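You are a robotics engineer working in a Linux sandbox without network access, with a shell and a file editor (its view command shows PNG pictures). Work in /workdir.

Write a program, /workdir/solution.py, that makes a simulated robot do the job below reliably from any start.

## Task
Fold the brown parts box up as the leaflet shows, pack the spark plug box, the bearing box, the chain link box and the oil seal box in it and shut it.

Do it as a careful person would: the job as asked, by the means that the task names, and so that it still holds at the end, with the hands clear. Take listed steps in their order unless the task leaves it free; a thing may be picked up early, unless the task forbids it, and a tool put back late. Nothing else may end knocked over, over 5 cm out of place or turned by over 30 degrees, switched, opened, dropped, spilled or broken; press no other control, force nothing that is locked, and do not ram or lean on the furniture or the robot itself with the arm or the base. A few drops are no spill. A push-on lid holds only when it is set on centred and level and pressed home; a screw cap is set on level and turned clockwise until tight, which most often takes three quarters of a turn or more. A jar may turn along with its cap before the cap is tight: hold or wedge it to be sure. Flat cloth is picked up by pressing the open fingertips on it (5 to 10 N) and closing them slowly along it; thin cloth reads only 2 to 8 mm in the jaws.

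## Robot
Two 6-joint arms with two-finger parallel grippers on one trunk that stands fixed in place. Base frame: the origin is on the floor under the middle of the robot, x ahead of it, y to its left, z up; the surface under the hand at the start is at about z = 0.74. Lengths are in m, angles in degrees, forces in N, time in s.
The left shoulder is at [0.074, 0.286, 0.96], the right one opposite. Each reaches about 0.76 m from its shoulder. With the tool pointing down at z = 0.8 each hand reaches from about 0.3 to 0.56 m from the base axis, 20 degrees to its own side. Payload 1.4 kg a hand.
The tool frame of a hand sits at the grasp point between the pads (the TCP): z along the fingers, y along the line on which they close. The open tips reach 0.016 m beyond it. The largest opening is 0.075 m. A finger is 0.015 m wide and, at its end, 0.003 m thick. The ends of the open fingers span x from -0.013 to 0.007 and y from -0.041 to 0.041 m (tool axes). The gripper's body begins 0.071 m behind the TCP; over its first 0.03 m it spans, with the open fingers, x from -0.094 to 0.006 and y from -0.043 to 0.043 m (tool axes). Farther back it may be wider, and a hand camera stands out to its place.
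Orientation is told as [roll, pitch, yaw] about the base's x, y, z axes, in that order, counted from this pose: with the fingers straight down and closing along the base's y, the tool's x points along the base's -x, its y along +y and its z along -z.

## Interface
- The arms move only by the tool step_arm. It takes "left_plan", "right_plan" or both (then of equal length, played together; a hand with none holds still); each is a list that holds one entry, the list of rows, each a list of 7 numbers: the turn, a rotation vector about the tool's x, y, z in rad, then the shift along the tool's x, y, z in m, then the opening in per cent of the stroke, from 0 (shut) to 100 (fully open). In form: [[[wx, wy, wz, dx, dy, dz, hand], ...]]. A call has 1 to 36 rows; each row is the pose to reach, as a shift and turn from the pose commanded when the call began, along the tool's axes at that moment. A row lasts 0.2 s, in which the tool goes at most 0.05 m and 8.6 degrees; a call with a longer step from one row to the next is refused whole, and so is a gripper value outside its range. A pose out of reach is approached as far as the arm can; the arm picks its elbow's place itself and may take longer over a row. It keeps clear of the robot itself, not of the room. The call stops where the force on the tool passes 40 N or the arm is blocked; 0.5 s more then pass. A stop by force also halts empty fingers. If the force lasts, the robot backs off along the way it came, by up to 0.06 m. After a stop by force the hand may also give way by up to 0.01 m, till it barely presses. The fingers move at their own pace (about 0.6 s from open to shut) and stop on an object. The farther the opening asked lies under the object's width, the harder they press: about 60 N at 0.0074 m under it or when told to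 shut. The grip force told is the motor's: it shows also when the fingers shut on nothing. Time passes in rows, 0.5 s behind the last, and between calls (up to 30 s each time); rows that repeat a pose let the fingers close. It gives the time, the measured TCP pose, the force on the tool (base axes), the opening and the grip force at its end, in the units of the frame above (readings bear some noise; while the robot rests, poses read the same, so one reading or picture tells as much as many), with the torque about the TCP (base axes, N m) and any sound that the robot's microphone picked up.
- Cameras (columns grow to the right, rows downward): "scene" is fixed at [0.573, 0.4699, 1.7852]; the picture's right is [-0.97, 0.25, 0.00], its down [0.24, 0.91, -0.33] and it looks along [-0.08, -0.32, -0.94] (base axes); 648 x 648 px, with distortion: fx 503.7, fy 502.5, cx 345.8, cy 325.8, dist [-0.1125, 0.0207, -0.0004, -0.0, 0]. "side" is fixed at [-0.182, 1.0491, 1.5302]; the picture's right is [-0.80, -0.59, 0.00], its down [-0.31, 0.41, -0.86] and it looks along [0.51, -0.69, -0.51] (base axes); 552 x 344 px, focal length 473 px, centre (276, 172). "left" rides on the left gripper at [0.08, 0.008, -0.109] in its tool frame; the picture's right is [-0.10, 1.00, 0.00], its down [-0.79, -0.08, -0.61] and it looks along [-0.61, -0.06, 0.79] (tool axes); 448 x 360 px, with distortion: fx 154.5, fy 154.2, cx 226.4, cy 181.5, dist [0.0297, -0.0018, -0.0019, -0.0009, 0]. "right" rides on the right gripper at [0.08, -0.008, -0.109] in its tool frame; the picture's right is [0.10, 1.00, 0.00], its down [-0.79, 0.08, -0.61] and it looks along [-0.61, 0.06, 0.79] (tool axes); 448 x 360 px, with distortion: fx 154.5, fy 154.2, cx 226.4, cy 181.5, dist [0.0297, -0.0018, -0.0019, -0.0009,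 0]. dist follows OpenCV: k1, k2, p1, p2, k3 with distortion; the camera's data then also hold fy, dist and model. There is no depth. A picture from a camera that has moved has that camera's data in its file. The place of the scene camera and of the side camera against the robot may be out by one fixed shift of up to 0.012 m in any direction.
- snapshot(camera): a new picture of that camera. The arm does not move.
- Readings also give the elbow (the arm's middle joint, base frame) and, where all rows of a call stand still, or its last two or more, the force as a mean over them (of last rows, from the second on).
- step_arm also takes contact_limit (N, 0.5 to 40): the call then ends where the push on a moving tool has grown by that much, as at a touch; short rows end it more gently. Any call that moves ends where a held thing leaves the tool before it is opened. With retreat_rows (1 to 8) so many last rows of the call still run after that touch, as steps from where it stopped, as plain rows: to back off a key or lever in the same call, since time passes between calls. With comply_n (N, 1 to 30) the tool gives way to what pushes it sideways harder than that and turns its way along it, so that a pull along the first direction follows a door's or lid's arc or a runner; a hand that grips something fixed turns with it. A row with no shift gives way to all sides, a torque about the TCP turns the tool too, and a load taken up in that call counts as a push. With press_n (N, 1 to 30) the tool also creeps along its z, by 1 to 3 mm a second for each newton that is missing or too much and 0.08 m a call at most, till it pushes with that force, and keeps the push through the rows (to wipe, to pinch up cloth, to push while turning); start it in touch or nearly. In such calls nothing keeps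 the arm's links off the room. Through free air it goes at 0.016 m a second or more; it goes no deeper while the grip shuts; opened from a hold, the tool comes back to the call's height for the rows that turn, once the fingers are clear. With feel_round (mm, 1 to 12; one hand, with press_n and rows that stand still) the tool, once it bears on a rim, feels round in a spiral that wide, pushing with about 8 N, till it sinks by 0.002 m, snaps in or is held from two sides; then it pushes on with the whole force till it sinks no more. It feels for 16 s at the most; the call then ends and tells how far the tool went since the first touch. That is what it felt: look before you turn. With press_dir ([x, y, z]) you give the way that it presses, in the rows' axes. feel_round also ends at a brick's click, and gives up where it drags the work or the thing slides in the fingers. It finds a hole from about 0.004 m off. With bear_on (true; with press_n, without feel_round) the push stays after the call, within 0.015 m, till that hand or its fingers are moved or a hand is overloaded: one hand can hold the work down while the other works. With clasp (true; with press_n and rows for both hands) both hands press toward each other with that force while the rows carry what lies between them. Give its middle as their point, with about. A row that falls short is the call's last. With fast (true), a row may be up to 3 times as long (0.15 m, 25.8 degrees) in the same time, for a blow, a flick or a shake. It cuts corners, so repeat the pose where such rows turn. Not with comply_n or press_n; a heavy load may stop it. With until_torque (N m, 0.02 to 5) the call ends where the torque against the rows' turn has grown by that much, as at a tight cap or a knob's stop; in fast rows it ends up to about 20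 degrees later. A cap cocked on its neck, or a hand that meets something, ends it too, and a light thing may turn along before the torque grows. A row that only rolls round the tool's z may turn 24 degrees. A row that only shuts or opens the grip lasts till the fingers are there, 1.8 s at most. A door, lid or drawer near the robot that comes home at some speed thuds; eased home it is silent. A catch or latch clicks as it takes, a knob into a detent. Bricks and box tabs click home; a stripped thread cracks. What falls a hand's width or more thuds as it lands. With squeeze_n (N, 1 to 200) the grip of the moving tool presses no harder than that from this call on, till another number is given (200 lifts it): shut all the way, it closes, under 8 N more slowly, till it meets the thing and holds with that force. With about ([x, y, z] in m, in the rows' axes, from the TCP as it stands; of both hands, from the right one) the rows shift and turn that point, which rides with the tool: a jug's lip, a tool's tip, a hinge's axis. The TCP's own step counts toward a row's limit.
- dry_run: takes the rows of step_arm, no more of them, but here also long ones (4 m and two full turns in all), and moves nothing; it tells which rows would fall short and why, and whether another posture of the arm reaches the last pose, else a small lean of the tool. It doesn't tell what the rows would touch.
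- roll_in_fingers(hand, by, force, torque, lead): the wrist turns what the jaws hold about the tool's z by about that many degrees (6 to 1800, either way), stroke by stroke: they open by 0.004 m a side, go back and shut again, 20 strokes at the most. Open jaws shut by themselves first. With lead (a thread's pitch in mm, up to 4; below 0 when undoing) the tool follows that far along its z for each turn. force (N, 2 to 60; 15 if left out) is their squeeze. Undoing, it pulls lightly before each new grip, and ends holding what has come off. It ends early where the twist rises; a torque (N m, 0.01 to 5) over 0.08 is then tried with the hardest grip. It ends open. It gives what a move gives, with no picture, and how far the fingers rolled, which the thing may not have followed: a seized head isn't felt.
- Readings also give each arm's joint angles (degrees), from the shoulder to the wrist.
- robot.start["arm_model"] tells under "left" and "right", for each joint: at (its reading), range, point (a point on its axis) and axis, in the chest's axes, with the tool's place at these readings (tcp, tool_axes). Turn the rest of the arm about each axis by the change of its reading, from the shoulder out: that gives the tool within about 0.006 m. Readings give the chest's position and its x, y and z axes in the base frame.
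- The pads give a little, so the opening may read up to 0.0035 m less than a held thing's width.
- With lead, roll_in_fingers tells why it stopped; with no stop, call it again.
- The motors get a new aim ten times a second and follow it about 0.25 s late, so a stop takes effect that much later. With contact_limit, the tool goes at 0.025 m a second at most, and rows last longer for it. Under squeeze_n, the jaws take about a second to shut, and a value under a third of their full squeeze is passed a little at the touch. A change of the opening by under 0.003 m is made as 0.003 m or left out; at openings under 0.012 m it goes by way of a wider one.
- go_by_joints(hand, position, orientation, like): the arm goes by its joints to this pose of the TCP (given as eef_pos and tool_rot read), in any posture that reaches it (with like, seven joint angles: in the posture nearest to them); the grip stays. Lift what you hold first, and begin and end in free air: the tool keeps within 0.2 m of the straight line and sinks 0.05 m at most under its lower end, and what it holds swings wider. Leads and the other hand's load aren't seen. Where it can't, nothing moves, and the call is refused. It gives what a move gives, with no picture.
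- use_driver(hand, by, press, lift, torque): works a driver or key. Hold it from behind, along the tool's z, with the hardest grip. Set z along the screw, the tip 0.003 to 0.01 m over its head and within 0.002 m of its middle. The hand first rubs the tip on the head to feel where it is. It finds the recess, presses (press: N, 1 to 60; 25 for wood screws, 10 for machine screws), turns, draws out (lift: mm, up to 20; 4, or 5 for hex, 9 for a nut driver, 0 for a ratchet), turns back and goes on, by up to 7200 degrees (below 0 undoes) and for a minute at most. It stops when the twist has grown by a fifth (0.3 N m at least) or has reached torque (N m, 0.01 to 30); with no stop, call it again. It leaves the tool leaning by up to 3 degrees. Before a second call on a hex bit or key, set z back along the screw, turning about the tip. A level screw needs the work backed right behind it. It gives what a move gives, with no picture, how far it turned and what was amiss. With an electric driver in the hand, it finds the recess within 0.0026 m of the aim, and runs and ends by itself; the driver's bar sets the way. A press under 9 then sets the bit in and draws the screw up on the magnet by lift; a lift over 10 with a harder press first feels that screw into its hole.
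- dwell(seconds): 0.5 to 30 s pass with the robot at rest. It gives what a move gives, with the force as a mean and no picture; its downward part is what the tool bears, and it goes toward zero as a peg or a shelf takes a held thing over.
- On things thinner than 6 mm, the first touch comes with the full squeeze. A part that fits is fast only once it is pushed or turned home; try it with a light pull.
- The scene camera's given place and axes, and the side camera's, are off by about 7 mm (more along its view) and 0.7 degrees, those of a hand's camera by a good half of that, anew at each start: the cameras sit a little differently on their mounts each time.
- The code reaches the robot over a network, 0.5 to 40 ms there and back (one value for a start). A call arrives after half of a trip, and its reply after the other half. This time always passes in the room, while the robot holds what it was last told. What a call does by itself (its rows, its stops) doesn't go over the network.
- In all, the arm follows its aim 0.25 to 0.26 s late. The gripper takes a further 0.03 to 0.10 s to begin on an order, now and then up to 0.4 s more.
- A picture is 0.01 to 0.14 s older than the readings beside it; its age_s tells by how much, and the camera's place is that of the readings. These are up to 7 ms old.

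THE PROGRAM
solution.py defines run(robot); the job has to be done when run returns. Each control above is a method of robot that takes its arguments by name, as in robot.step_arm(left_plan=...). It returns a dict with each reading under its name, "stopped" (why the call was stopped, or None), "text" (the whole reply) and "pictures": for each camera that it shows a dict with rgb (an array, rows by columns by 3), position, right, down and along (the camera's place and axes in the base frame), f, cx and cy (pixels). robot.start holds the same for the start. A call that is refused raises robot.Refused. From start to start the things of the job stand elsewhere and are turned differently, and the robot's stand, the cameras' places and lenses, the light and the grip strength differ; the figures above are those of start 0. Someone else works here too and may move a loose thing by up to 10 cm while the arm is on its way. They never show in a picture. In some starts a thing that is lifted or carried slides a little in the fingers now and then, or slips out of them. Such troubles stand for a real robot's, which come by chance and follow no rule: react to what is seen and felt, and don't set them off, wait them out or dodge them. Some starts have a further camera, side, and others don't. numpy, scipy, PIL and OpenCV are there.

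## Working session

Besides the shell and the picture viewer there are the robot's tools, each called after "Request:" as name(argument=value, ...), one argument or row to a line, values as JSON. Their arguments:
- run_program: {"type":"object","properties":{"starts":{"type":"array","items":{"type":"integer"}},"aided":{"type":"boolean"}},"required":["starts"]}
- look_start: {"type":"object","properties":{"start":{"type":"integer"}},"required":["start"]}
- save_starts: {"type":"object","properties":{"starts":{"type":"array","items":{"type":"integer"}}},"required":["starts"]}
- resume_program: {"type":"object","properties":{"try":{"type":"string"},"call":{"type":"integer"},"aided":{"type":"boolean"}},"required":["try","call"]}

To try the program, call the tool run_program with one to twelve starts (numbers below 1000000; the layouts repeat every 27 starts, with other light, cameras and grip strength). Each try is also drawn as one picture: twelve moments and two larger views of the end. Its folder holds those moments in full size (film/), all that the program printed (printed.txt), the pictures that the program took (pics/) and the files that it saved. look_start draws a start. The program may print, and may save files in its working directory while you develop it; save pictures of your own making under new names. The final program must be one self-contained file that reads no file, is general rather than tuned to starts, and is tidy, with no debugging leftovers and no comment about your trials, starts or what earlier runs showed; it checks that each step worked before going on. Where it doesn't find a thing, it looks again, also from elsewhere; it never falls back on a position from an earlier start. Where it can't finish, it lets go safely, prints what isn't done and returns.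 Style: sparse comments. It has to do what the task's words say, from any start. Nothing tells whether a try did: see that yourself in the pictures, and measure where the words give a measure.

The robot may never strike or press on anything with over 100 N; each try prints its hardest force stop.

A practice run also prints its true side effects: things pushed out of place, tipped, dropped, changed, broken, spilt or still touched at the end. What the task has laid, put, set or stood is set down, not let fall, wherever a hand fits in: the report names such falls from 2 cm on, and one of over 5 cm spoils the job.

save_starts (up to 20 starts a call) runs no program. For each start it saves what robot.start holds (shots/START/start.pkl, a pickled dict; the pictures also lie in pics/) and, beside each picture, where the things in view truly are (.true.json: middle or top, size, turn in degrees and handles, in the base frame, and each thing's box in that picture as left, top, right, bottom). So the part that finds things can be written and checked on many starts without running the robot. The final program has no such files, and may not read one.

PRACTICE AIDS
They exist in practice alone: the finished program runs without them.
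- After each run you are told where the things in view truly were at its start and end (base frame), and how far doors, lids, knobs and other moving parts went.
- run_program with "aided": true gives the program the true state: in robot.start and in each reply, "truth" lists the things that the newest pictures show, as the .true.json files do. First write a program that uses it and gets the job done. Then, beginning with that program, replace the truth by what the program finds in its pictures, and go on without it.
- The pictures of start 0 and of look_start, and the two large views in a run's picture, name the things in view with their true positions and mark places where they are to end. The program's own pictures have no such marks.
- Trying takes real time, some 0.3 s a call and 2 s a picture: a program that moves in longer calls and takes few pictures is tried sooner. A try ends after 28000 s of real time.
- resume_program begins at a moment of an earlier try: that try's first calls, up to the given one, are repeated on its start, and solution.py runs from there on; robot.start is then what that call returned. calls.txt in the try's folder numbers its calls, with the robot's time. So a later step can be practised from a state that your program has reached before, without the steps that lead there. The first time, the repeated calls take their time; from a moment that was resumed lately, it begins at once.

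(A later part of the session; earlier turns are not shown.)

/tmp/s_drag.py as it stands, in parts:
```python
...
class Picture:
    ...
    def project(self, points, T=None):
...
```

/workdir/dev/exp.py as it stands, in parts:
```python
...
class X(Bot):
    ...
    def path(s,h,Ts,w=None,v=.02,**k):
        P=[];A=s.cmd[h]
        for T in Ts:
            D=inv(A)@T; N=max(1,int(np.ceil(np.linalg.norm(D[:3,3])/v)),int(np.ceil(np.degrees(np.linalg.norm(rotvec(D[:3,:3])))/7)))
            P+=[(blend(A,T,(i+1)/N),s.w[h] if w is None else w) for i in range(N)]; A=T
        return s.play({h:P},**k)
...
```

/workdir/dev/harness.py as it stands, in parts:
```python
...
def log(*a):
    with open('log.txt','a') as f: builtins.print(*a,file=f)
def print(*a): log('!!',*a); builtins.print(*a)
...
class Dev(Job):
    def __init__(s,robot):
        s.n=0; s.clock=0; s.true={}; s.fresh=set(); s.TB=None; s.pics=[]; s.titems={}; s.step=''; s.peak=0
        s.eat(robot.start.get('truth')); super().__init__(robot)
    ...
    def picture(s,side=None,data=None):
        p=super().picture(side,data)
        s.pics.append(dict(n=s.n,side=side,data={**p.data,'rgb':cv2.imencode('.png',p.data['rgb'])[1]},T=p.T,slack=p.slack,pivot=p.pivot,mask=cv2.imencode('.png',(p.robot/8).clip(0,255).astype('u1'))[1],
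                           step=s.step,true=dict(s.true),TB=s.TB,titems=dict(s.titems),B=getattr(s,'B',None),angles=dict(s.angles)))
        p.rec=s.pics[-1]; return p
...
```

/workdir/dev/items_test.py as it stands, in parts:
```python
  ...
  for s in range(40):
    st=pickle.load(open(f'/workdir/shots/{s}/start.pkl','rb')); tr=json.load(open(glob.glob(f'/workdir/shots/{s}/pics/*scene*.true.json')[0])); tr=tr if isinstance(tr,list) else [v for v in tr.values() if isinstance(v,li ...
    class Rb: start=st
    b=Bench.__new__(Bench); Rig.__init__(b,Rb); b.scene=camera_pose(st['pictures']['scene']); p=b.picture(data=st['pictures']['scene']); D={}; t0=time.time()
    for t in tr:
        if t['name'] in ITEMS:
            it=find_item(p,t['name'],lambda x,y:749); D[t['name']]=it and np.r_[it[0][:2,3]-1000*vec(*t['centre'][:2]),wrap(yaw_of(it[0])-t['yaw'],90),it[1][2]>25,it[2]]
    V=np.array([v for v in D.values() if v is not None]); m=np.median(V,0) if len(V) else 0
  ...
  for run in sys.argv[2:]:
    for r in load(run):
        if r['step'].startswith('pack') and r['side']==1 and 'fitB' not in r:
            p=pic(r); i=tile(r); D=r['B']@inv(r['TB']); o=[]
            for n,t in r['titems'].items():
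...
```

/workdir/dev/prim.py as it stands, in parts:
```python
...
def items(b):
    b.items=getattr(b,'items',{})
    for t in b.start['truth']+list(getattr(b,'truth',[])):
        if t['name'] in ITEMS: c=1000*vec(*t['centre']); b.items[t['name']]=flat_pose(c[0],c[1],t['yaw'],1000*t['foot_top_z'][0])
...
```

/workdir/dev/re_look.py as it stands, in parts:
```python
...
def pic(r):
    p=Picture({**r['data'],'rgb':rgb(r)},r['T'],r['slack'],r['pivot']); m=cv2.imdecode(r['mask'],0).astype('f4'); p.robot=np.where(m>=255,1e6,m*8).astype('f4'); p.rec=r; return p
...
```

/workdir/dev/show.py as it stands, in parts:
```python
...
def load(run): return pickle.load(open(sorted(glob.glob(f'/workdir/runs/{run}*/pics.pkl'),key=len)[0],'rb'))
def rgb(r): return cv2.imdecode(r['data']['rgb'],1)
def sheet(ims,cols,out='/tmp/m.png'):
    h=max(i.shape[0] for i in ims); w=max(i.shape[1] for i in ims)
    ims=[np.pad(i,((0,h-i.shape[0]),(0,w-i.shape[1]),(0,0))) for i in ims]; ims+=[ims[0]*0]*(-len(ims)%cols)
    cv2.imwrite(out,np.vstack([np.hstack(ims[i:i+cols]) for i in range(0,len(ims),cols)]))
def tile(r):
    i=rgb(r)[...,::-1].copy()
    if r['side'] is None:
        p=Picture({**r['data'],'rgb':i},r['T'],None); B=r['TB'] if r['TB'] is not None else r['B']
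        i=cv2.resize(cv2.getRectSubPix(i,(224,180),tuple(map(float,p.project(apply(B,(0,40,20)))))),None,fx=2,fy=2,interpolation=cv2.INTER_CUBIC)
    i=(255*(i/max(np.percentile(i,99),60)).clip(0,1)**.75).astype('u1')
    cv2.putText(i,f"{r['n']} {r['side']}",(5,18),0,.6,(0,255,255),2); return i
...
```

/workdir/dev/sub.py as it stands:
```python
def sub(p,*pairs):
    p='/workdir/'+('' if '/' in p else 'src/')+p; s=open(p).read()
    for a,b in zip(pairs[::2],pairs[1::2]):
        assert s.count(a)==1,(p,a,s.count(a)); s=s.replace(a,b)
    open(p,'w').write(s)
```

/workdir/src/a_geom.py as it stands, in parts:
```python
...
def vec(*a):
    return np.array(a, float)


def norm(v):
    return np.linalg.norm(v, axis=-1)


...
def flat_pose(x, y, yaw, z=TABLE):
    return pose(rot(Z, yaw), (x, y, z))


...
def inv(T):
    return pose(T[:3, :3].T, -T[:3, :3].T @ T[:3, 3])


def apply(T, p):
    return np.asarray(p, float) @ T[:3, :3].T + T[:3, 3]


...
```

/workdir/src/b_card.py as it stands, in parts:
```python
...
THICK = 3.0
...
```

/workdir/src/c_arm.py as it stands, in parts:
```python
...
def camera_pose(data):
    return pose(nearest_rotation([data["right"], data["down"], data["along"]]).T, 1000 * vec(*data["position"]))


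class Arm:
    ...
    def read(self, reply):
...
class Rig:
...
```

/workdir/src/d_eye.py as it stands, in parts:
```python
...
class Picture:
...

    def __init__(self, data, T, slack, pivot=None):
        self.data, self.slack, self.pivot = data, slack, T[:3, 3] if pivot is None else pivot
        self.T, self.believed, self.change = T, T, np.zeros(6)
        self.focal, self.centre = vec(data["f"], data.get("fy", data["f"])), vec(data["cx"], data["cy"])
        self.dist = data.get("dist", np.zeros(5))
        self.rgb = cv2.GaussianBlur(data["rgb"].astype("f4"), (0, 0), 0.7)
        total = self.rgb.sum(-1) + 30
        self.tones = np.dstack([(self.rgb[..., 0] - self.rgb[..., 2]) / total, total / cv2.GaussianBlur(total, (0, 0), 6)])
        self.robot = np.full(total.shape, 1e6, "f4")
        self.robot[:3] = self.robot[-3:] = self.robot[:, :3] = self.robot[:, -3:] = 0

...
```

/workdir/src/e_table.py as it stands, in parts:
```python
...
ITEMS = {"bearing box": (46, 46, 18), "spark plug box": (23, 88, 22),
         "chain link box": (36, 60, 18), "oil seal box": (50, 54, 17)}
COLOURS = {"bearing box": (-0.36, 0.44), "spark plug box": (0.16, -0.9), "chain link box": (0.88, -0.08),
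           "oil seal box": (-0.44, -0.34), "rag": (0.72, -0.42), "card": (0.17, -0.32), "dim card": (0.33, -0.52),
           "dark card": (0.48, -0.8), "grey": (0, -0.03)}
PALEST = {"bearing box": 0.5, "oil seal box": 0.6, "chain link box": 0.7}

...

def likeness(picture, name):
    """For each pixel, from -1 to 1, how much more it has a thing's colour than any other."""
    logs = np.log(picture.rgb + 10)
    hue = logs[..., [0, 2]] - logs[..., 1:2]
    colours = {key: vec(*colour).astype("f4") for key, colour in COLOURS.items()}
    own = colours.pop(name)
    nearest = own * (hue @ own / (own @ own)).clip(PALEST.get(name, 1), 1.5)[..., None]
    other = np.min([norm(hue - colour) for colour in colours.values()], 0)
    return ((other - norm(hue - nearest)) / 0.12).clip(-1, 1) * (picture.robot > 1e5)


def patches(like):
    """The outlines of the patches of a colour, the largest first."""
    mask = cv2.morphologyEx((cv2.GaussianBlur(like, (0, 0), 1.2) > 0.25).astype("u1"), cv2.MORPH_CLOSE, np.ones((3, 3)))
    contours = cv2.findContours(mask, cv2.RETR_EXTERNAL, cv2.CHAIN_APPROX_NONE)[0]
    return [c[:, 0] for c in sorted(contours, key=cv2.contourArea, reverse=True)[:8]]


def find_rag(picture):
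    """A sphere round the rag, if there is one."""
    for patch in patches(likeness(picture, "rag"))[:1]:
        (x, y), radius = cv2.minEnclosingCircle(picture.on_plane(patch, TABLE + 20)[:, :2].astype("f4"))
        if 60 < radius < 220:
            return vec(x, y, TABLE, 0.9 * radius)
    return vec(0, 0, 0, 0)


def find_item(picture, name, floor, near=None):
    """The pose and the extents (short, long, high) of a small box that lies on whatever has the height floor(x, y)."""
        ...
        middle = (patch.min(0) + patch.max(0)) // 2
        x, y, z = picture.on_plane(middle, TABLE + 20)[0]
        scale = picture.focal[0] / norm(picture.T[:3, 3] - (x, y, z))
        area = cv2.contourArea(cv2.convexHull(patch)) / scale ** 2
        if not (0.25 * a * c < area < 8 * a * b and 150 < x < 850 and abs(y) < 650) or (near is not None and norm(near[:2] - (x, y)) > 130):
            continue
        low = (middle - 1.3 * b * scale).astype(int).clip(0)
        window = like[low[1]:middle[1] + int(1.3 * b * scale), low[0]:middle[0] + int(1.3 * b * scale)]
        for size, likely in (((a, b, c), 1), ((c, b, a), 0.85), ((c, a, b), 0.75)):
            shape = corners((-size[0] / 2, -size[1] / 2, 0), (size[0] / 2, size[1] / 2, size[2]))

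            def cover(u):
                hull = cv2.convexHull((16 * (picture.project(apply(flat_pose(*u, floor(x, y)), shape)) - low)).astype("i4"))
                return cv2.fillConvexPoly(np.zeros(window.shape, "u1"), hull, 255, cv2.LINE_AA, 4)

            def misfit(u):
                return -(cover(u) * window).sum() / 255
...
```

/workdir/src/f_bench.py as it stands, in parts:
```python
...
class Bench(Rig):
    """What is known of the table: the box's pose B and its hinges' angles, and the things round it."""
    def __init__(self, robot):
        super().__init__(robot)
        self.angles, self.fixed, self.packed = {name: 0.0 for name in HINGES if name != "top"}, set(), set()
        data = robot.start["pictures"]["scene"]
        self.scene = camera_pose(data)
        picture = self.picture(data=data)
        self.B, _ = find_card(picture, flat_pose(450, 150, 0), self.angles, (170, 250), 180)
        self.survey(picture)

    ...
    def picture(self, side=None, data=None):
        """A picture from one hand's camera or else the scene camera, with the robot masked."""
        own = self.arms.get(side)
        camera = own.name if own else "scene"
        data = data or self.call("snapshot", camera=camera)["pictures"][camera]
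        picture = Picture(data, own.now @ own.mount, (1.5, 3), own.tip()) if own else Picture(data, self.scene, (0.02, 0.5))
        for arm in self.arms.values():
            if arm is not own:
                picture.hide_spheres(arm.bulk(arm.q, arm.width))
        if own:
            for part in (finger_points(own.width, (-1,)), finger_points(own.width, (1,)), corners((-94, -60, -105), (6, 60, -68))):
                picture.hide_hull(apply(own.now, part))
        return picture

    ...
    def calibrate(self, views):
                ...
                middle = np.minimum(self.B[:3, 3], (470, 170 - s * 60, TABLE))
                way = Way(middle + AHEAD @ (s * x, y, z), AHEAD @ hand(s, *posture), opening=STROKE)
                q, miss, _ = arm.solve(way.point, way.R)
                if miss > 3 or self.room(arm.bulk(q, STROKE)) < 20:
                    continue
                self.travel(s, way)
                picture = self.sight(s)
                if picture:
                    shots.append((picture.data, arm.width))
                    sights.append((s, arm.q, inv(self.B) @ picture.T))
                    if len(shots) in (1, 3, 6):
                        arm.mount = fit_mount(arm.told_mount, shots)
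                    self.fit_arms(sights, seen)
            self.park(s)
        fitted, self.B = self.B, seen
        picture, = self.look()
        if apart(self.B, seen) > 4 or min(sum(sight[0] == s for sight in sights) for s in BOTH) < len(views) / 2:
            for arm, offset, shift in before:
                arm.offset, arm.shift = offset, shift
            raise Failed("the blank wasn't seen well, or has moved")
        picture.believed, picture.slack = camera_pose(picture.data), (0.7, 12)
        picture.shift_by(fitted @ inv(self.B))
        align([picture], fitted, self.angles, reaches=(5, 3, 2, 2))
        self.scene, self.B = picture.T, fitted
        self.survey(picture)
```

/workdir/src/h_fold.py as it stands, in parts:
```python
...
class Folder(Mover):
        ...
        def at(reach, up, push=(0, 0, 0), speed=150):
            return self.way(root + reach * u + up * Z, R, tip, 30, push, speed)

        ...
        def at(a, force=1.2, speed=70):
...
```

```bash
cd /workdir && PYTHONPATH=dev python - <<'E'
from sub import sub
sub('e_table.py','((c, b, a), 0.85), ((c, a, b), 0.75)','((c, b, a), 0.6), ((c, a, b), 0.5)')
E
python dev/items_test.py scene 2>&1 | tail -40; cat dev/re_look.py
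```

```text
0 spar:0,1,c0.7 bear:2,12,c0.5 chai:NONE oil :3,4,c0.6 [ 867. -214.  114.] 0.2
1 spar:0,1,c0.8 bear:1,10,c0.5 chai:1,7,c0.4 oil :1,4,c0.6 [ 841. -218.  114.] 0.2
2 spar:0,2,c0.7 bear:0,5,c0.6 chai:2,2,c0.6 oil :1,-1,c0.7 [ 899. -135.  119.] 0.2
3 spar:0,-0,c0.8 bear:0,-11,c0.5 chai:NONE oil :NONE [0. 0. 0.] 0.1
4 spar:1,-3,c0.7 bear:4,-2,c0.5 chai:2,-11,c0.4 oil :2,-0,c0.5 [ 868. -114.  119.] 0.2
5 spar:1,-2,c0.5 bear:7,-5,c0.5UP chai:1,-1,c0.6 oil :2,6,c0.7 [823. -26. 118.] 0.2
6 spar:1,2,c0.7 bear:2,7,c0.6 chai:2,-1,c0.6 oil :3,-2,c0.7 [ 841. -122.  131.] 0.2
7 spar:NONE bear:NONE chai:NONE oil :0,7,c0.6 [878. -43. 124.] 0.2
8 spar:3,0,c0.6 bear:1,7,c0.6 chai:1,2,c0.6 oil :3,-1,c0.6 [ 857. -182.  113.] 0.2
9 spar:2,-0,c0.7 bear:2,-5,c0.5 chai:4,-4,c0.4 oil :1,-6,c0.6 [ 923. -217.  120.] 0.2
10 spar:1,2,c0.6 bear:3,-14,c0.5 chai:7,4,c0.4UP oil :4,-2,c0.5 [ 868. -114.  119.] 0.2
11 spar:1,-2,c0.6 bear:0,-4,c0.5 chai:0,-6,c0.4 oil :1,-2,c0.7 [ 841. -171.  108.] 0.2
12 spar:2,3,c0.5 bear:1,-3,c0.7 chai:NONE oil :0,-1,c0.8 [805. -79.  63.] 0.2
13 spar:0,-0,c0.6 bear:2,-4,c0.5 chai:1,-6,c0.4 oil :0,-5,c0.7 [ 940. -161.  109.] 0.2
14 spar:1,-1,c0.5 bear:2,-4,c0.6 chai:1,-2,c0.7 oil :1,-3,c0.7 [ 888. -173.  125.] 0.2
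15 spar:0,2,c0.7 bear:1,10,c0.5 chai:3,-1,c0.5UP oil :1,7,c0.6 [817. -92. 101.] 0.2
16 spar:NONE bear:NONE chai:1,0,c0.5 oil :1,7,c0.6 [ 946. -134.  131.] 0.2
17 spar:2,2,c0.6 bear:1,-10,c0.5 chai:0,3,c0.5 oil :1,-5,c0.7 [0. 0. 0.] 0.2
18 spar:0,1,c0.6 bear:1,7,c0.6 chai:1,-0,c0.7 oil :1,2,c0.7 [ 909. -213.  111.] 0.2
19 spar:1,2,c0.7 bear:1,5,c0.6 chai:1,2,c0.6 oil :1,5,c0.7 [ 824. -243.  115.] 0.2
20 spar:NONE bear:3,-0,c0.5 chai:1,3,c0.5 oil :0,-1,c0.7 [ 870. -113.  104.] 0.2
21 spar:2,-1,c0.7 bear:1,-7,c0.6 chai:2,-5,c0.5 oil :1,-3,c0.7 [846. -52. 110.] 0.2
22 spar:1,0,c0.8 bear:1,-3,c0.6 chai:1,-0,c0.6 oil :2,-1,c0.7 [836. -58. 121.] 0.2
23 spar:1,-2,c0.7 bear:1,-7,c0.6 chai:2,-8,c0.5 oil :1,-2,c0.8 [0. 0. 0.] 0.2
24 spar:NONE bear:NONE chai:2,-4,c0.4UP oil :2,-1,c0.6 [865.  -3. 126.] 0.2
25 spar:NONE bear:4,2,c0.4 chai:0,1,c0.5 oil :1,-9,c0.6 [828. -86.  94.] 0.2
26 spar:0,-1,c0.7 bear:1,-4,c0.6 chai:2,-1,c0.5 oil :0,-0,c0.7 [876. -48. 100.] 0.2
27 spar:1,1,c0.7 bear:1,-0,c0.7 chai:0,-3,c0.6 oil :0,-1,c0.8 [ 859. -171.   73.] 0.2
28 spar:1,0,c0.8 bear:1,6,c0.6 chai:1,2,c0.6 oil :3,5,c0.7 [ 777. -231.  109.] 0.2
29 spar:0,1,c0.7 bear:2,7,c0.5 chai:2,-0,c0.6 oil :1,0,c0.7 [ 877. -128.  115.] 0.2
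30 spar:0,-0,c0.8 bear:NONE chai:NONE oil :NONE [ 819. -132.  116.] 0.2
31 spar:3,-2,c0.7 bear:1,8,c0.5 chai:2,-7,c0.5 oil :1,-0,c0.7 [ 880. -105.   87.] 0.2
32 spar:4,-2,c0.6 bear:1,-11,c0.5 chai:2,-10,c0.4 oil :1,-8,c0.6 [830. -29. 126.] 0.2
33 spar:2,3,c0.6 bear:5,-2,c0.5 chai:4,1,c0.7 oil :NONE [ 864. -132.  122.] 0.2
34 spar:1,2,c0.6 bear:0,-5,c0.6 chai:NONE oil :3,-2,c0.6 [832.   1. 108.] 0.2
35 spar:0,1,c0.5 bear:2,6,c0.6 chai:0,1,c0.6 oil :2,3,c0.7 [ 876. -175.  113.] 0.2
36 spar:1,-2,c0.4 bear:NONE chai:0,-4,c0.5 oil :2,1,c0.9 [0. 0. 0.] 0.2
37 spar:0,2,c0.7 bear:0,9,c0.5 chai:3,1,c0.4UP oil :3,5,c0.7 [0. 0. 0.] 0.2
38 spar:NONE bear:0,5,c0.5 chai:15,-20,c0.5UP oil :1,3,c0.6 [ 890. -173.  115.] 0.2
39 spar:1,-1,c0.7 bear:0,-7,c0.6 chai:NONE oil :2,2,c0.4 [854. -97. 108.] 0.2
"""re_look.py RUN n : replays the look that ended at call n, and draws the edges"""
import sys; sys.path[:0]=['/workdir/dev','/workdir/src']
from show import *
from j_run import *
def pic(r):
    p=Picture({**r['data'],'rgb':rgb(r)},r['T'],r['slack'],r['pivot']); m=cv2.imdecode(r['mask'],0).astype('f4'); p.robot=np.where(m>=255,1e6,m*8).astype('f4'); p.rec=r; return p
def group(R,n):
    last=[r for r in R if r['n']==n][-1]; return [r for r in R if r.get('fitA') is not None and n-12<r['n']<=n and r['fitA']==last['fitA']]
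def draw(p,B,A,k=2):
    i=rgb(p.rec)[...,::-1]; i=(255*(i/max(np.percentile(i,99),60)).clip(0,1)**.75).astype('u1'); e=Edges(p,frames_of(B,A)); c=e.find(2); px=p.project(e.points)
    if p.rec['side'] is None:
        o=p.project(apply(B,(0,30,20)))-(112,90); k=4; i=cv2.getRectSubPix(i,(224,180),tuple(map(float,o+(111.5,89.5)))); px=px-o
    i=cv2.resize(i,None,fx=k,fy=k,interpolation=cv2.INTER_CUBIC)
    for q,v in zip(px,c): cv2.circle(i,tuple(int(x) for x in (q+.5)*k),2,(0,255,0) if v>.35 else (0,0,255),-1)
    return i
if __name__=='__main__':
    G=group(load(sys.argv[1]),int(sys.argv[2])); P=[pic(r) for r in G]; r=G[-1]
    b=Bench.__new__(Bench); b.B=r['B']; b.angles=dict(r['angles']); b.fixed=set()
    b.locate(P,r['expect']); print({k:round(v) for k,v in b.angles.items() if abs(v)>2},merits(P,b.B,b.angles))
    ims=[draw(p,b.B,b.angles) for p in P]
    for k in r['expect'] or ():
        print(k); a=range(*SWING[k if k in SWING else k[0]],5); print(vec(*a).astype(int)); print(np.array([merits(P,b.B,{**b.angles,k:x}) for x in a]).T.round().astype(int))
    A={**b.angles,**(r['expect'] or {})}; ims+=[draw(p,b.B,A) for p in P]; sheet(ims,len(P))
```

```bash
cd /workdir && PYTHONPATH=dev python - <<'E'
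from sub import sub
sub('e_table.py','for size, likely in (((a, b, c), 1), ((c, b, a), 0.6), ((c, a, b), 0.5)):','for size, likely in (((a, b, c), 1), ((c, b, a), 0.7), ((c, a, b), 0.6))[:3 if scale > 0.55 else 1]:')
E
cat > /tmp/v1.py <<'E'
import sys,json; sys.path[:0]=['/workdir/dev','/workdir/src']
from re_look import *
ims=[]
for s in (0,3,12,16,24,34,39,36):
    st=pickle.load(open(f'/workdir/shots/{s}/start.pkl','rb'))
    class Rb: start=st
    b=Bench.__new__(Bench); Rig.__init__(b,Rb); b.scene=camera_pose(st['pictures']['scene']); p=b.picture(data=st['pictures']['scene'])
    o=p.project(vec(520,-200,750)).astype(int)-(150,80); i=st['pictures']['scene']['rgb'][...,::-1].copy(); i[p.robot<1e5]//=2
    i=i[o[1]:o[1]+170,max(0,o[0]-60):max(0,o[0]-60)+330]; i=cv2.resize(i,None,fx=1.5,fy=1.5); cv2.putText(i,str(s),(5,20),0,.7,(255,255,255),2); ims.append(i)
sheet(ims,3)
E
python /tmp/v1.py
```

```text
(no output)
```

View /tmp/m.png

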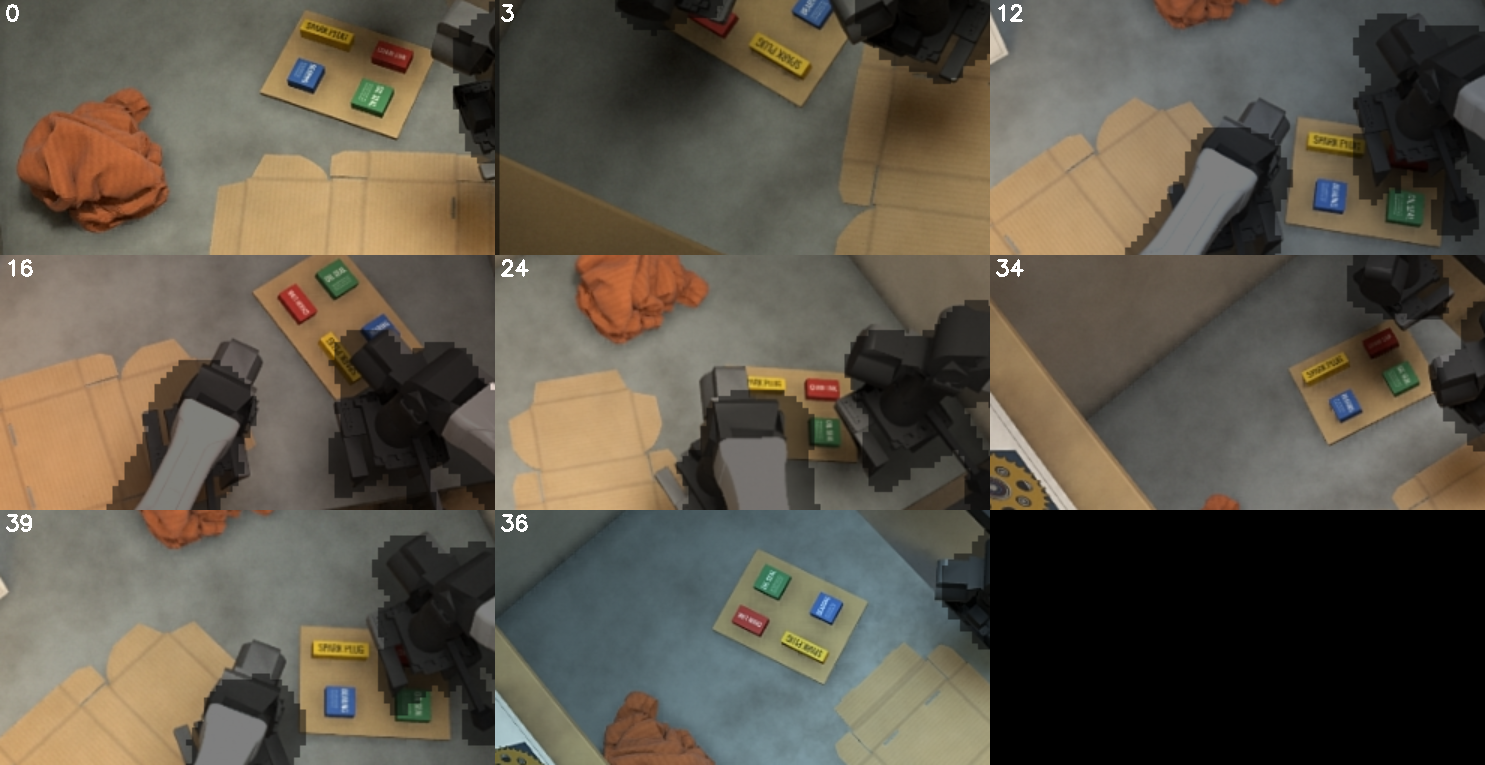

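```bash
cd /workdir && cat > /tmp/v2.py <<'E'
import sys,json; sys.path[:0]=['/workdir/dev','/workdir/src']
from re_look import *
np.set_printoptions(precision=2,suppress=True,linewidth=200)
H={k:[] for k in ITEMS}; C=[]
for s in range(40):
    st=pickle.load(open(f'/workdir/shots/{s}/start.pkl','rb')); tr=json.load(open(glob.glob(f'/workdir/shots/{s}/pics/*scene*.true.json')[0])); tr=tr if isinstance(tr,list) else [v for v in tr.values() if isinstance(v,list)][0]
    class Rb: start=st
    b=Bench.__new__(Bench); Rig.__init__(b,Rb); b.scene=camera_pose(st['pictures']['scene']); p=b.picture(data=st['pictures']['scene'])
    logs=np.log(p.rgb+10); hue=logs[...,[0,2]]-logs[...,1:2]
    t=[t for t in tr if t['name']=='brown parts box'][0]; B=flat_pose(*1000*vec(*t['centre'][:2]),t['yaw'])
    px=p.project(apply(B,[(x,y,3) for x in range(-80,81,10) for y in range(-160,240,10)])); ok=p.at(p.robot,px)>1e5
    c=np.median(p.at(hue,px[ok]),0); C.append(c); o=[]
    for t in tr:
        if t['name'] in ITEMS:
            x0,y0,x1,y1=map(int,t['box']) if 'box' in t else (0,0,0,0)
            w=hue[y0:y1,x0:x1].reshape(-1,2); m=p.robot[y0:y1,x0:x1].min()>1e5
            if not m: continue
            d=norm(w-c); h=np.median(w[d>np.percentile(d,55)],0); H[t['name']].append(np.r_[h,h-c])
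            if s in(0,34,36): print(s,t['name'],h,c)
C=np.array(C); print('card',C.mean(0),C.std(0),C.min(0),C.max(0))
for k,v in H.items(): v=np.array(v); print(k,len(v),v.mean(0),v.std(0),v.min(0),v.max(0))
print(tr[0].keys())
E
python /tmp/v2.py
```

```text
0 spark plug box [ 0.24 -1.23] [ 0.19 -0.36]
0 bearing box [-0.32  0.34] [ 0.19 -0.36]
0 chain link box [ 0.96 -0.25] [ 0.19 -0.36]
0 oil seal box [-0.42 -0.42] [ 0.19 -0.36]Traceback (most recent call last):
  File "/tmp/v2.py", line 16, in <module>
    w=hue[y0:y1,x0:x1].reshape(-1,2); m=p.robot[y0:y1,x0:x1].min()>1e5
                                        ~~~~~~~~~~~~~~~~~~~~~~~~^^
    return umr_minimum(a, axis, None, out, keepdims, initial, where)
ValueError: zero-size array to reduction operation minimum which has no identity
```

```bash
cd /workdir && sed -i 's/m=p.robot\[y0:y1,x0:x1\].min()>1e5/m=len(w) and p.robot[y0:y1,x0:x1].min()>1e5/' /tmp/v2.py && python /tmp/v2.py
```

```text
0 spark plug box [ 0.24 -1.23] [ 0.19 -0.36]
0 bearing box [-0.32  0.34] [ 0.19 -0.36]
0 chain link box [ 0.96 -0.25] [ 0.19 -0.36]
0 oil seal box [-0.42 -0.42] [ 0.19 -0.36]
34 spark plug box [ 0.22 -0.99] [ 0.2 -0.3]
34 bearing box [-0.28  0.37] [ 0.2 -0.3]
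34 chain link box [ 0.91 -0.23] [ 0.2 -0.3]
34 oil seal box [-0.37 -0.35] [ 0.2 -0.3]
36 spark plug box [ 0.01 -0.71] [ 0.03 -0.22]
36 bearing box [-0.43  0.43] [ 0.03 -0.22]
36 chain link box [ 0.62 -0.01] [ 0.03 -0.22]
36 oil seal box [-0.56 -0.25] [ 0.03 -0.22]
card [ 0.19 -0.31] [0.04 0.04] [ 0.03 -0.37] [ 0.29 -0.22]
bearing box 33 [-0.3   0.37 -0.49  0.68] [0.04 0.04 0.03 0.04] [-0.43  0.28 -0.55  0.62] [-0.21  0.46 -0.41  0.77]
spark plug box 34 [ 0.2  -0.96  0.   -0.65] [0.05 0.1  0.03 0.09] [ 0.01 -1.23 -0.08 -0.87] [ 0.29 -0.71  0.09 -0.44]
chain link box 34 [ 0.86 -0.13  0.67  0.18] [0.07 0.05 0.05 0.04] [ 0.62 -0.25  0.57  0.07] [ 0.96 -0.01  0.76  0.25]
oil seal box 30 [-0.4  -0.36 -0.59 -0.05] [0.04 0.04 0.02 0.03] [-0.56 -0.42 -0.63 -0.11] [-0.34 -0.25 -0.55  0.03]
dict_keys(['name', 'centre', 'size', 'yaw', 'tilt', 'foot_top_z', 'box'])
```

```bash
cd /workdir && cat > /tmp/v3.py <<'E'
import sys,json; sys.path[:0]=['/workdir/dev','/workdir/src']
from re_look import *
np.set_printoptions(precision=2,suppress=True,linewidth=200)
H={k:[] for k in ITEMS}
for s in (1,2,3,4,5,6,7,8,10,11,12):
    R=load(f'067_start{s}'); cs=[]
    for r in R:
        if r['side']==1 and r['step'].startswith('lay') and 'fitB' not in r:
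            p=pic(r); logs=np.log(p.rgb+10); hue=logs[...,[0,2]]-logs[...,1:2]
            px=p.project(apply(r['B'],[(x,y,3) for x in range(-80,81,10) for y in range(-160,240,10)])); ok=p.at(p.robot,px)>1e5
            if ok.sum()>30: cs.append(np.median(p.at(hue,px[ok]),0))
    if not cs: continue
    c=np.median(cs,0); print(s,c,np.std(cs,0))
    for r in R:
        if r['step'].startswith('pack') and r['side']==1 and 'fitB' not in r:
            p=pic(r); D=r['B']@inv(r['TB']); logs=np.log(p.rgb+10); hue=logs[...,[0,2]]-logs[...,1:2]
            for n,t in r['titems'].items():
                px=p.project(apply(D@t,9*Z))
                if not(20<px[0]<428 and 15<px[1]<170): continue
                it=find_item(p,n,lambda x,y:t[2,3],t[:3,3])
                if it:
                    a,b,h=it[1]; px=p.project(apply(it[0],[(x*a,y*b,h) for x in np.linspace(-.4,.4,7) for y in np.linspace(-.4,.4,7)])); h=np.median(p.at(hue,px),0); H[n].append(np.r_[h,h-c])
for k,v in H.items(): v=np.array(v); print(k,len(v),v.mean(0),v.std(0),v.min(0),v.max(0))
E
python /tmp/v3.py
```

```text
1 [ 0.18 -0.36] [0.   0.01]
2 [ 0.18 -0.29] [0.   0.01]
3 [ 0.17 -0.3 ] [0. 0.]
4 [ 0.19 -0.29] [0.   0.01]
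5 [ 0.17 -0.23] [0. 0.]
6 [ 0.2 -0.3] [0. 0.]
7 [ 0.19 -0.3 ] [0. 0.]
8 [ 0.23 -0.32] [0.   0.01]
10 [ 0.22 -0.31] [0.05 0.  ]
11 [ 0.19 -0.29] [0.   0.01]
12 [ 0.19 -0.28] [0.01 0.01]
bearing box 10 [-0.23  0.28 -0.42  0.6 ] [0.04 0.04 0.03 0.04] [-0.29  0.24 -0.48  0.54] [-0.18  0.35 -0.37  0.65]
spark plug box 3 [ 0.22 -1.02  0.03 -0.71] [0.05 0.07 0.05 0.11] [ 0.15 -1.09 -0.03 -0.81] [ 0.28 -0.93  0.09 -0.57]
chain link box 4 [ 0.71 -0.12  0.52  0.19] [0.13 0.04 0.14 0.02] [ 0.56 -0.2   0.33  0.17] [ 0.9  -0.09  0.71  0.22]
oil seal box 4 [-0.4  -0.4  -0.59 -0.08] [0.05 0.02 0.05 0.03] [-0.49 -0.42 -0.66 -0.12] [-0.35 -0.36 -0.54 -0.05]
```

```bash
cd /workdir && PYTHONPATH=dev python - <<'E'
from sub import sub
sub('e_table.py','''COLOURS = {"bearing box": (-0.36, 0.44), "spark plug box": (0.16, -0.9), "chain link box": (0.88, -0.08),
           "oil seal box": (-0.44, -0.34), "rag": (0.72, -0.42), "card": (0.17, -0.32), "dim card": (0.33, -0.52),
           "dark card": (0.48, -0.8), "grey": (0, -0.03)}
PALEST = {"bearing box": 0.5, "oil seal box": 0.6, "chain link box": 0.7}''',
'''HUES = {"bearing box": (-0.33, 0.4), "spark plug box": (0.18, -0.9), "chain link box": (0.88, -0.13),
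        "oil seal box": (-0.42, -0.36), "rag": (0.72, -0.5), "card": (0.19, -0.31), "dim card": (0.33, -0.52),
        "dark card": (0.48, -0.8), "grey": (0, -0.03)}
PALEST = {"bearing box": 0.5, "oil seal box": 0.6, "chain link box": 0.65}''',
'''def likeness(picture, name):
    """For each pixel, from -1 to 1, how much more it has a thing's colour than any other."""
    logs = np.log(picture.rgb + 10)
    hue = logs[..., [0, 2]] - logs[..., 1:2]
    colours = {key: vec(*colour).astype("f4") for key, colour in COLOURS.items()}
''','''def hues(picture):
    logs = np.log(picture.rgb + 10)
    return logs[..., [0, 2]] - logs[..., 1:2]


def colour_cast(picture, B):
    """How far the flat blank's hue in a picture lies off that of card."""
    pixels = picture.project(apply(B, [(x, y, THICK) for x in range(-80, 81, 10) for y in range(-160, 240, 10)]))
    return np.median(picture.at(hues(picture), pixels[picture.at(picture.robot, pixels) > 1e5]), 0) - HUES["card"]


def likeness(picture, name):
    """For each pixel, from -1 to 1, how much more it has a thing's colour than any other."""
    hue = hues(picture) - picture.cast
    colours = {key: vec(*colour) for key, colour in HUES.items()}
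''')
sub('d_eye.py','''    def __init__(self, data, T, slack, pivot=None):
        self.data, self.slack, self.pivot = data, slack, T[:3, 3] if pivot is None else pivot
        self.T, self.believed, self.change = T, T, np.zeros(6)''','''    def __init__(self, data, T, slack, pivot=None):
        self.data, self.slack, self.pivot = data, slack, T[:3, 3] if pivot is None else pivot
        self.T, self.believed, self.change, self.cast = T, T, np.zeros(6), 0''')
sub('f_bench.py','''        self.scene = camera_pose(data)
''','''        self.scene, self.casts = camera_pose(data), {}
''','''        for arm in self.arms.values():
            if arm is not own:''','''        picture.cast = self.casts.get(side, 0)
        for arm in self.arms.values():
            if arm is not own:''','''                    shots.append((picture.data, arm.width))
''','''                    shots.append((picture.data, arm.width))
                    self.casts[s] = colour_cast(picture, self.B)
''','''        self.scene, self.B = picture.T, fitted
''','''        self.scene, self.B = picture.T, fitted
        self.casts[None] = picture.cast = colour_cast(picture, fitted)
''')
s=open('dev/items_test.py').read()
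s=s.replace("D={}; t0=time.time()","D={}; t0=time.time(); t=[t for t in tr if t['name']=='brown parts box'][0]; p.cast=colour_cast(p,flat_pose(*1000*vec(*t['centre'][:2]),t['yaw']))").replace("b.scene=camera","b.casts={}; b.scene=camera")
s=s.replace("D[t['name']]=it and","x0,y0,x1,y1=map(int,t['box']); hid=p.robot[y0:y1,x0:x1].min(initial=1e6)<1e5\n            if it or not hid: D[t['name']]=it and")
s=s.replace("    for r in load(run):\n","    R=load(run); r=[r for r in R if r['side']==1 and r['step'].startswith('lay') and 'fitB' not in r][-1]; cast=colour_cast(pic(r),r['B'])\n    for r in R:\n").replace("p=pic(r); i=tile(r)","p=pic(r); p.cast=cast; i=tile(r)")
open('dev/items_test.py','w').write(s)
E
python dev/items_test.py scene 2>&1 | tail -40; python dev/items_test.py hand 067_start{1,3,8,11,12} 066_start0
```

```text
0 spar:1,-0,c0.7 bear:2,7,c0.6 chai:2,12,c0.4 oil :3,4,c0.7 [ 873. -208.  113.] 0.3
1 spar:0,1,c0.8 bear:1,9,c0.6 chai:2,2,c0.6 oil :1,4,c0.7 [ 848. -204.  107.] 0.2
2 spar:1,1,c0.7 bear:2,5,c0.6 chai:2,1,c0.7 oil :1,0,c0.7 [ 900. -107.   94.] 0.2
3 spar:0,-1,c0.8 bear:0,-10,c0.6 [0. 0. 0.] 0.2
4 spar:1,-2,c0.7 bear:3,-2,c0.6 chai:1,-6,c0.5 oil :0,5,c0.6 [ 868. -113.  117.] 0.2
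5 spar:2,-2,c0.7 chai:1,1,c0.7 oil :1,2,c0.7 [823. -26. 116.] 0.2
6 spar:1,3,c0.7 bear:2,4,c0.7 chai:2,-1,c0.7 oil :3,0,c0.8 [805. -75.  75.] 0.2
7 bear:NONE oil :0,3,c0.6 [870. -43. 117.] 0.2
8 spar:3,0,c0.6 bear:1,2,c0.7 chai:1,2,c0.7 oil :2,3,c0.6 [ 911. -169.   63.] 0.2
9 spar:2,-0,c0.7 bear:1,-3,c0.6 chai:1,-2,c0.6 oil :1,-1,c0.7 [ 927. -208.  113.] 0.3
10 spar:0,1,c0.6 bear:3,-14,c0.5 chai:0,10,c0.4 oil :4,-1,c0.6 [ 869. -112.  117.] 0.2
11 spar:1,-2,c0.6 bear:2,-4,c0.5 chai:0,-1,c0.6 oil :0,-2,c0.7 [ 847. -139.   79.] 0.2
12 spar:2,3,c0.5 bear:1,-2,c0.7 oil :0,-2,c0.8 [0. 0. 0.] 0.2
13 spar:1,2,c0.6 bear:1,-4,c0.6 chai:1,-2,c0.6 oil :0,-0,c0.7 [ 906. -140.   70.] 0.2
14 spar:1,-0,c0.6 bear:1,-6,c0.6 chai:0,-2,c0.7 oil :1,-2,c0.7 [ 891. -143.  110.] 0.3
15 spar:3,3,c0.6 bear:0,7,c0.5 chai:1,4,c0.5 oil :0,3,c0.7 [ 803. -115.  108.] 0.3
16 chai:1,1,c0.7 oil :1,2,c0.8 [0. 0. 0.] 0.2
17 spar:2,2,c0.6 bear:1,-11,c0.5 chai:0,2,c0.5 oil :1,-6,c0.7 [0. 0. 0.] 0.2
18 spar:0,0,c0.7 bear:0,7,c0.6 chai:1,1,c0.7 oil :0,1,c0.7 [ 926. -171.   98.] 0.3
19 spar:1,0,c0.6 bear:2,3,c0.7 chai:1,1,c0.8 oil :1,3,c0.8 [ 836. -204.  101.] 0.3
20 spar:NONE bear:2,-3,c0.5 chai:0,2,c0.6 oil :1,-1,c0.7 [ 870. -114.  106.] 0.2
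21 spar:1,-1,c0.7 bear:0,-5,c0.6 chai:1,-1,c0.7 oil :0,-1,c0.8 [867. -30.  97.] 0.2
22 spar:1,-0,c0.8 bear:1,-4,c0.7 chai:1,-0,c0.8 oil :1,-1,c0.8 [834. -58. 118.] 0.3
23 spar:1,-2,c0.7 bear:1,-10,c0.6 chai:2,-7,c0.5 oil :1,-4,c0.7 [ 893. -158.  111.] 0.3
Traceback (most recent call last):
  File "/workdir/dev/items_test.py", line 14, in <module>
    it=find_item(p,t['name'],lambda x,y:749); x0,y0,x1,y1=map(int,t['box']); hid=p.robot[y0:y1,x0:x1].min(initial=1e6)<1e5
                                                                  ~^^^^^^^
KeyError: 'box'
067_start1 214 spar:[ 4. -4.],3,c0.8 bear:[ 6. -3.],2,c0.6
067_start1 229 bear:[ 2. -4.],2,c0.7 chai:[ 2. -2.],-1,c0.6 oil :[ 2. -4.],2,c0.7
067_start1 239 bear:[1. 4.],-0,c0.7
067_start3 259 bear:[ 6. -1.],2,c0.7 chai:[12. -1.],-0,c0.6 oil :[ 8. -2.],-0,c0.8
067_start3 269 bear:[-4.  5.],-1,c0.6
067_start8 279 bear:[ 2. -7.],0,c0.5 chai:[ 0. -0.],-1,c0.5 oil :[ 1. -4.],1,c0.7
067_start11 286 bear:[ 9. -7.],2,c0.6 chai:[ 3. -3.],5,c0.6 oil :[ 7. -9.],4,c0.6
067_start11 296 bear:[-1.  7.],-0,c0.6
067_start12 235 spar:[-2. -1.],-0,c0.5 bear:[-2. -3.],1,c0.4
067_start12 237 spar:[-4. -2.],-2,c0.7 bear:[-2. -4.],-0,c0.4
066_start0 214 bear:[8. 1.],1,c0.5 chai:[-2.  1.],2,c0.6 oil :[6. 1.],2,c0.6
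066_start0 224 bear:[0. 2.],-1,c0.5
066_start0 226 spar:[ 9. -6.],-1,c0.9
066_start0 236 spar:[-2. -1.],0,c0.7 bear:[-1.  2.],-2,c0.4
066_start0 238 chai:[ 8. -7.],1,c0.7 oil :[ 6. -6.],2,c0.7
066_start0 248 spar:[-5.  2.],3,c0.6 bear:[-2. 12.],5,c0.4 chai:[-2.  1.],3,c0.8
066_start0 250 oil :[ 6. -3.],-1,c0.8
066_start0 260 spar:[-1. 16.],-1,c0.7 bear:[3. 7.],1,c0.4 chai:[-0. -2.],-1,c0.7 oil :[-2.  4.],0,c0.6
```

```bash
cd /workdir && PYTHONPATH=dev python - <<'E'
from sub import sub
sub('e_table.py','''    for patch in patches(likeness(picture, "rag"))[:1]:''','''    redness = (hues(picture) - picture.cast)[..., 0] * (picture.robot > 1e5)
    for patch in patches(redness - 0.27)[:1]:''')
s=open('dev/items_test.py').read()
s=s.replace("t['box']","t.get('box',(0,0,0,0))")
open('dev/items_test.py','w').write(s)
E
python dev/items_test.py scene 2>&1 | cut -c1-200 | awk '{print}' | grep -o '^[0-9]*\|NONE\|\[.*\]' | tr '\n' ' '; sed -i 's/(0,3,12,16,24,34,39,36)/(7,20,17)/; s/b.scene=camera/b.casts={}; b.scene=camera/' /tmp/v1.py; python /tmp/v1.py
```

```text
0 [ 868. -213.  114.] 1 [ 841. -217.  113.] 2 [ 906. -118.  111.] 3 [0. 0. 0.] 4 [ 868. -114.  118.] 5 [822. -26. 116.] 6 [844. -92. 114.] 7 NONE [878. -42. 122.] 8 [ 869. -156.   97.] 9 [ 922. -216.  116.] 10 [ 868. -114.  118.] 11 [ 839. -169.  107.] 12 [806. -79.  63.] 13 [ 943. -159.  108.] 14 [ 876. -174.  118.] 15 [ 803. -116.  110.] 16 [951. -97. 111.] 17 [0. 0. 0.] 18 [ 917. -196.  103.] 19 [ 824. -244.  116.] 20 NONE [ 863. -129.  112.] 21 [846. -53. 109.] 22 [836. -58. 119.] 23 [ 887. -170.  115.] 24 NONE [865.  -4. 126.] 25 [ 803. -119.  109.] 26 [878. -44.  64.] 27 [ 842. -213.  110.] 28 [ 788. -204.   83.] 29 [897. -80. 100.] 30 [ 827. -109.  108.] 31 [ 879. -140.  117.] 32 [829. -29. 124.] 33 [ 864. -133.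  124.] 34 NONE [844.  25.  83.] 35 [ 877. -176.  111.] 36 [ 887. -204.  107.] 37 [ 860. -138.  110.] 38 NONE [ 890. -173.  114.] 39 [852. -99. 107.] 
```

View /tmp/m.png

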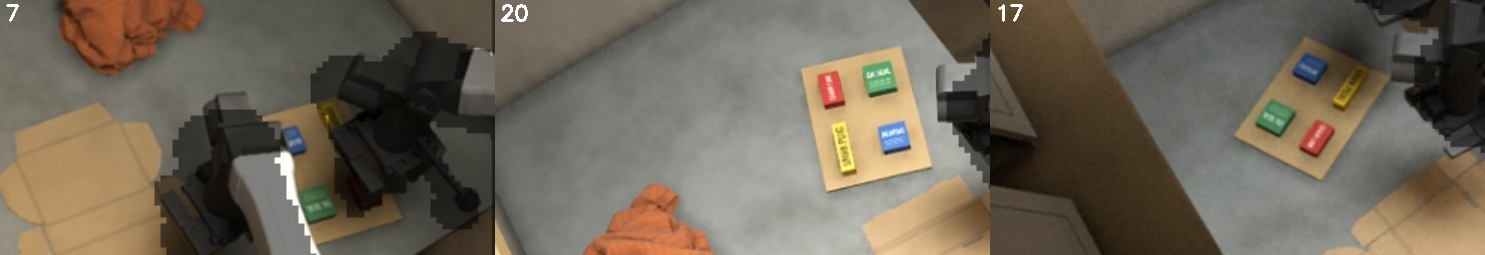

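```bash
cd /workdir && cat > /tmp/v4.py <<'E'
import sys,json; sys.path[:0]=['/workdir/dev','/workdir/src']
from re_look import *
np.set_printoptions(precision=1,suppress=True,linewidth=250)
ims=[]
for s in (20,24,34,38):
    st=pickle.load(open(f'/workdir/shots/{s}/start.pkl','rb')); tr=json.load(open(glob.glob(f'/workdir/shots/{s}/pics/*scene*.true.json')[0])); tr=tr if isinstance(tr,list) else [v for v in tr.values() if isinstance(v,list)][0]
    class Rb: start=st
    b=Bench.__new__(Bench); Rig.__init__(b,Rb); b.casts={}; b.scene=camera_pose(st['pictures']['scene']); p=b.picture(data=st['pictures']['scene'])
    t=[t for t in tr if t['name']=='brown parts box'][0]; p.cast=colour_cast(p,flat_pose(*1000*vec(*t['centre'][:2]),t['yaw']))
    for t in tr:
        if t['name'] in ITEMS and 'box' in t and not find_item(p,t['name'],lambda x,y:749):
            x0,y0,x1,y1=map(int,t['box']); x,y=(x0+x1)//2,(y0+y1)//2; W=np.s_[y-30:y+30,x-30:x+30]; L=likeness(p,t['name'])[W]
            print(s,t['name'],p.cast, p.rgb[y,x])
            ims+=[cv2.resize(i,None,fx=3,fy=3,interpolation=0) for i in (st['pictures']['scene']['rgb'][W][...,::-1].copy(),np.dstack([(127+127*L).astype('u1')]*3))]
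sheet(ims,8)
E
python /tmp/v4.py
```

```text
20 spark plug box [-0.  0.] [178.8 155.5  65.6]
24 spark plug box [ 0. -0.] [209.6 179.1  61.7]
34 chain link box [0. 0.] [49.1 15.2 10.3]
38 spark plug box [ 0. -0.] [57.1 41.4  5.5]
```

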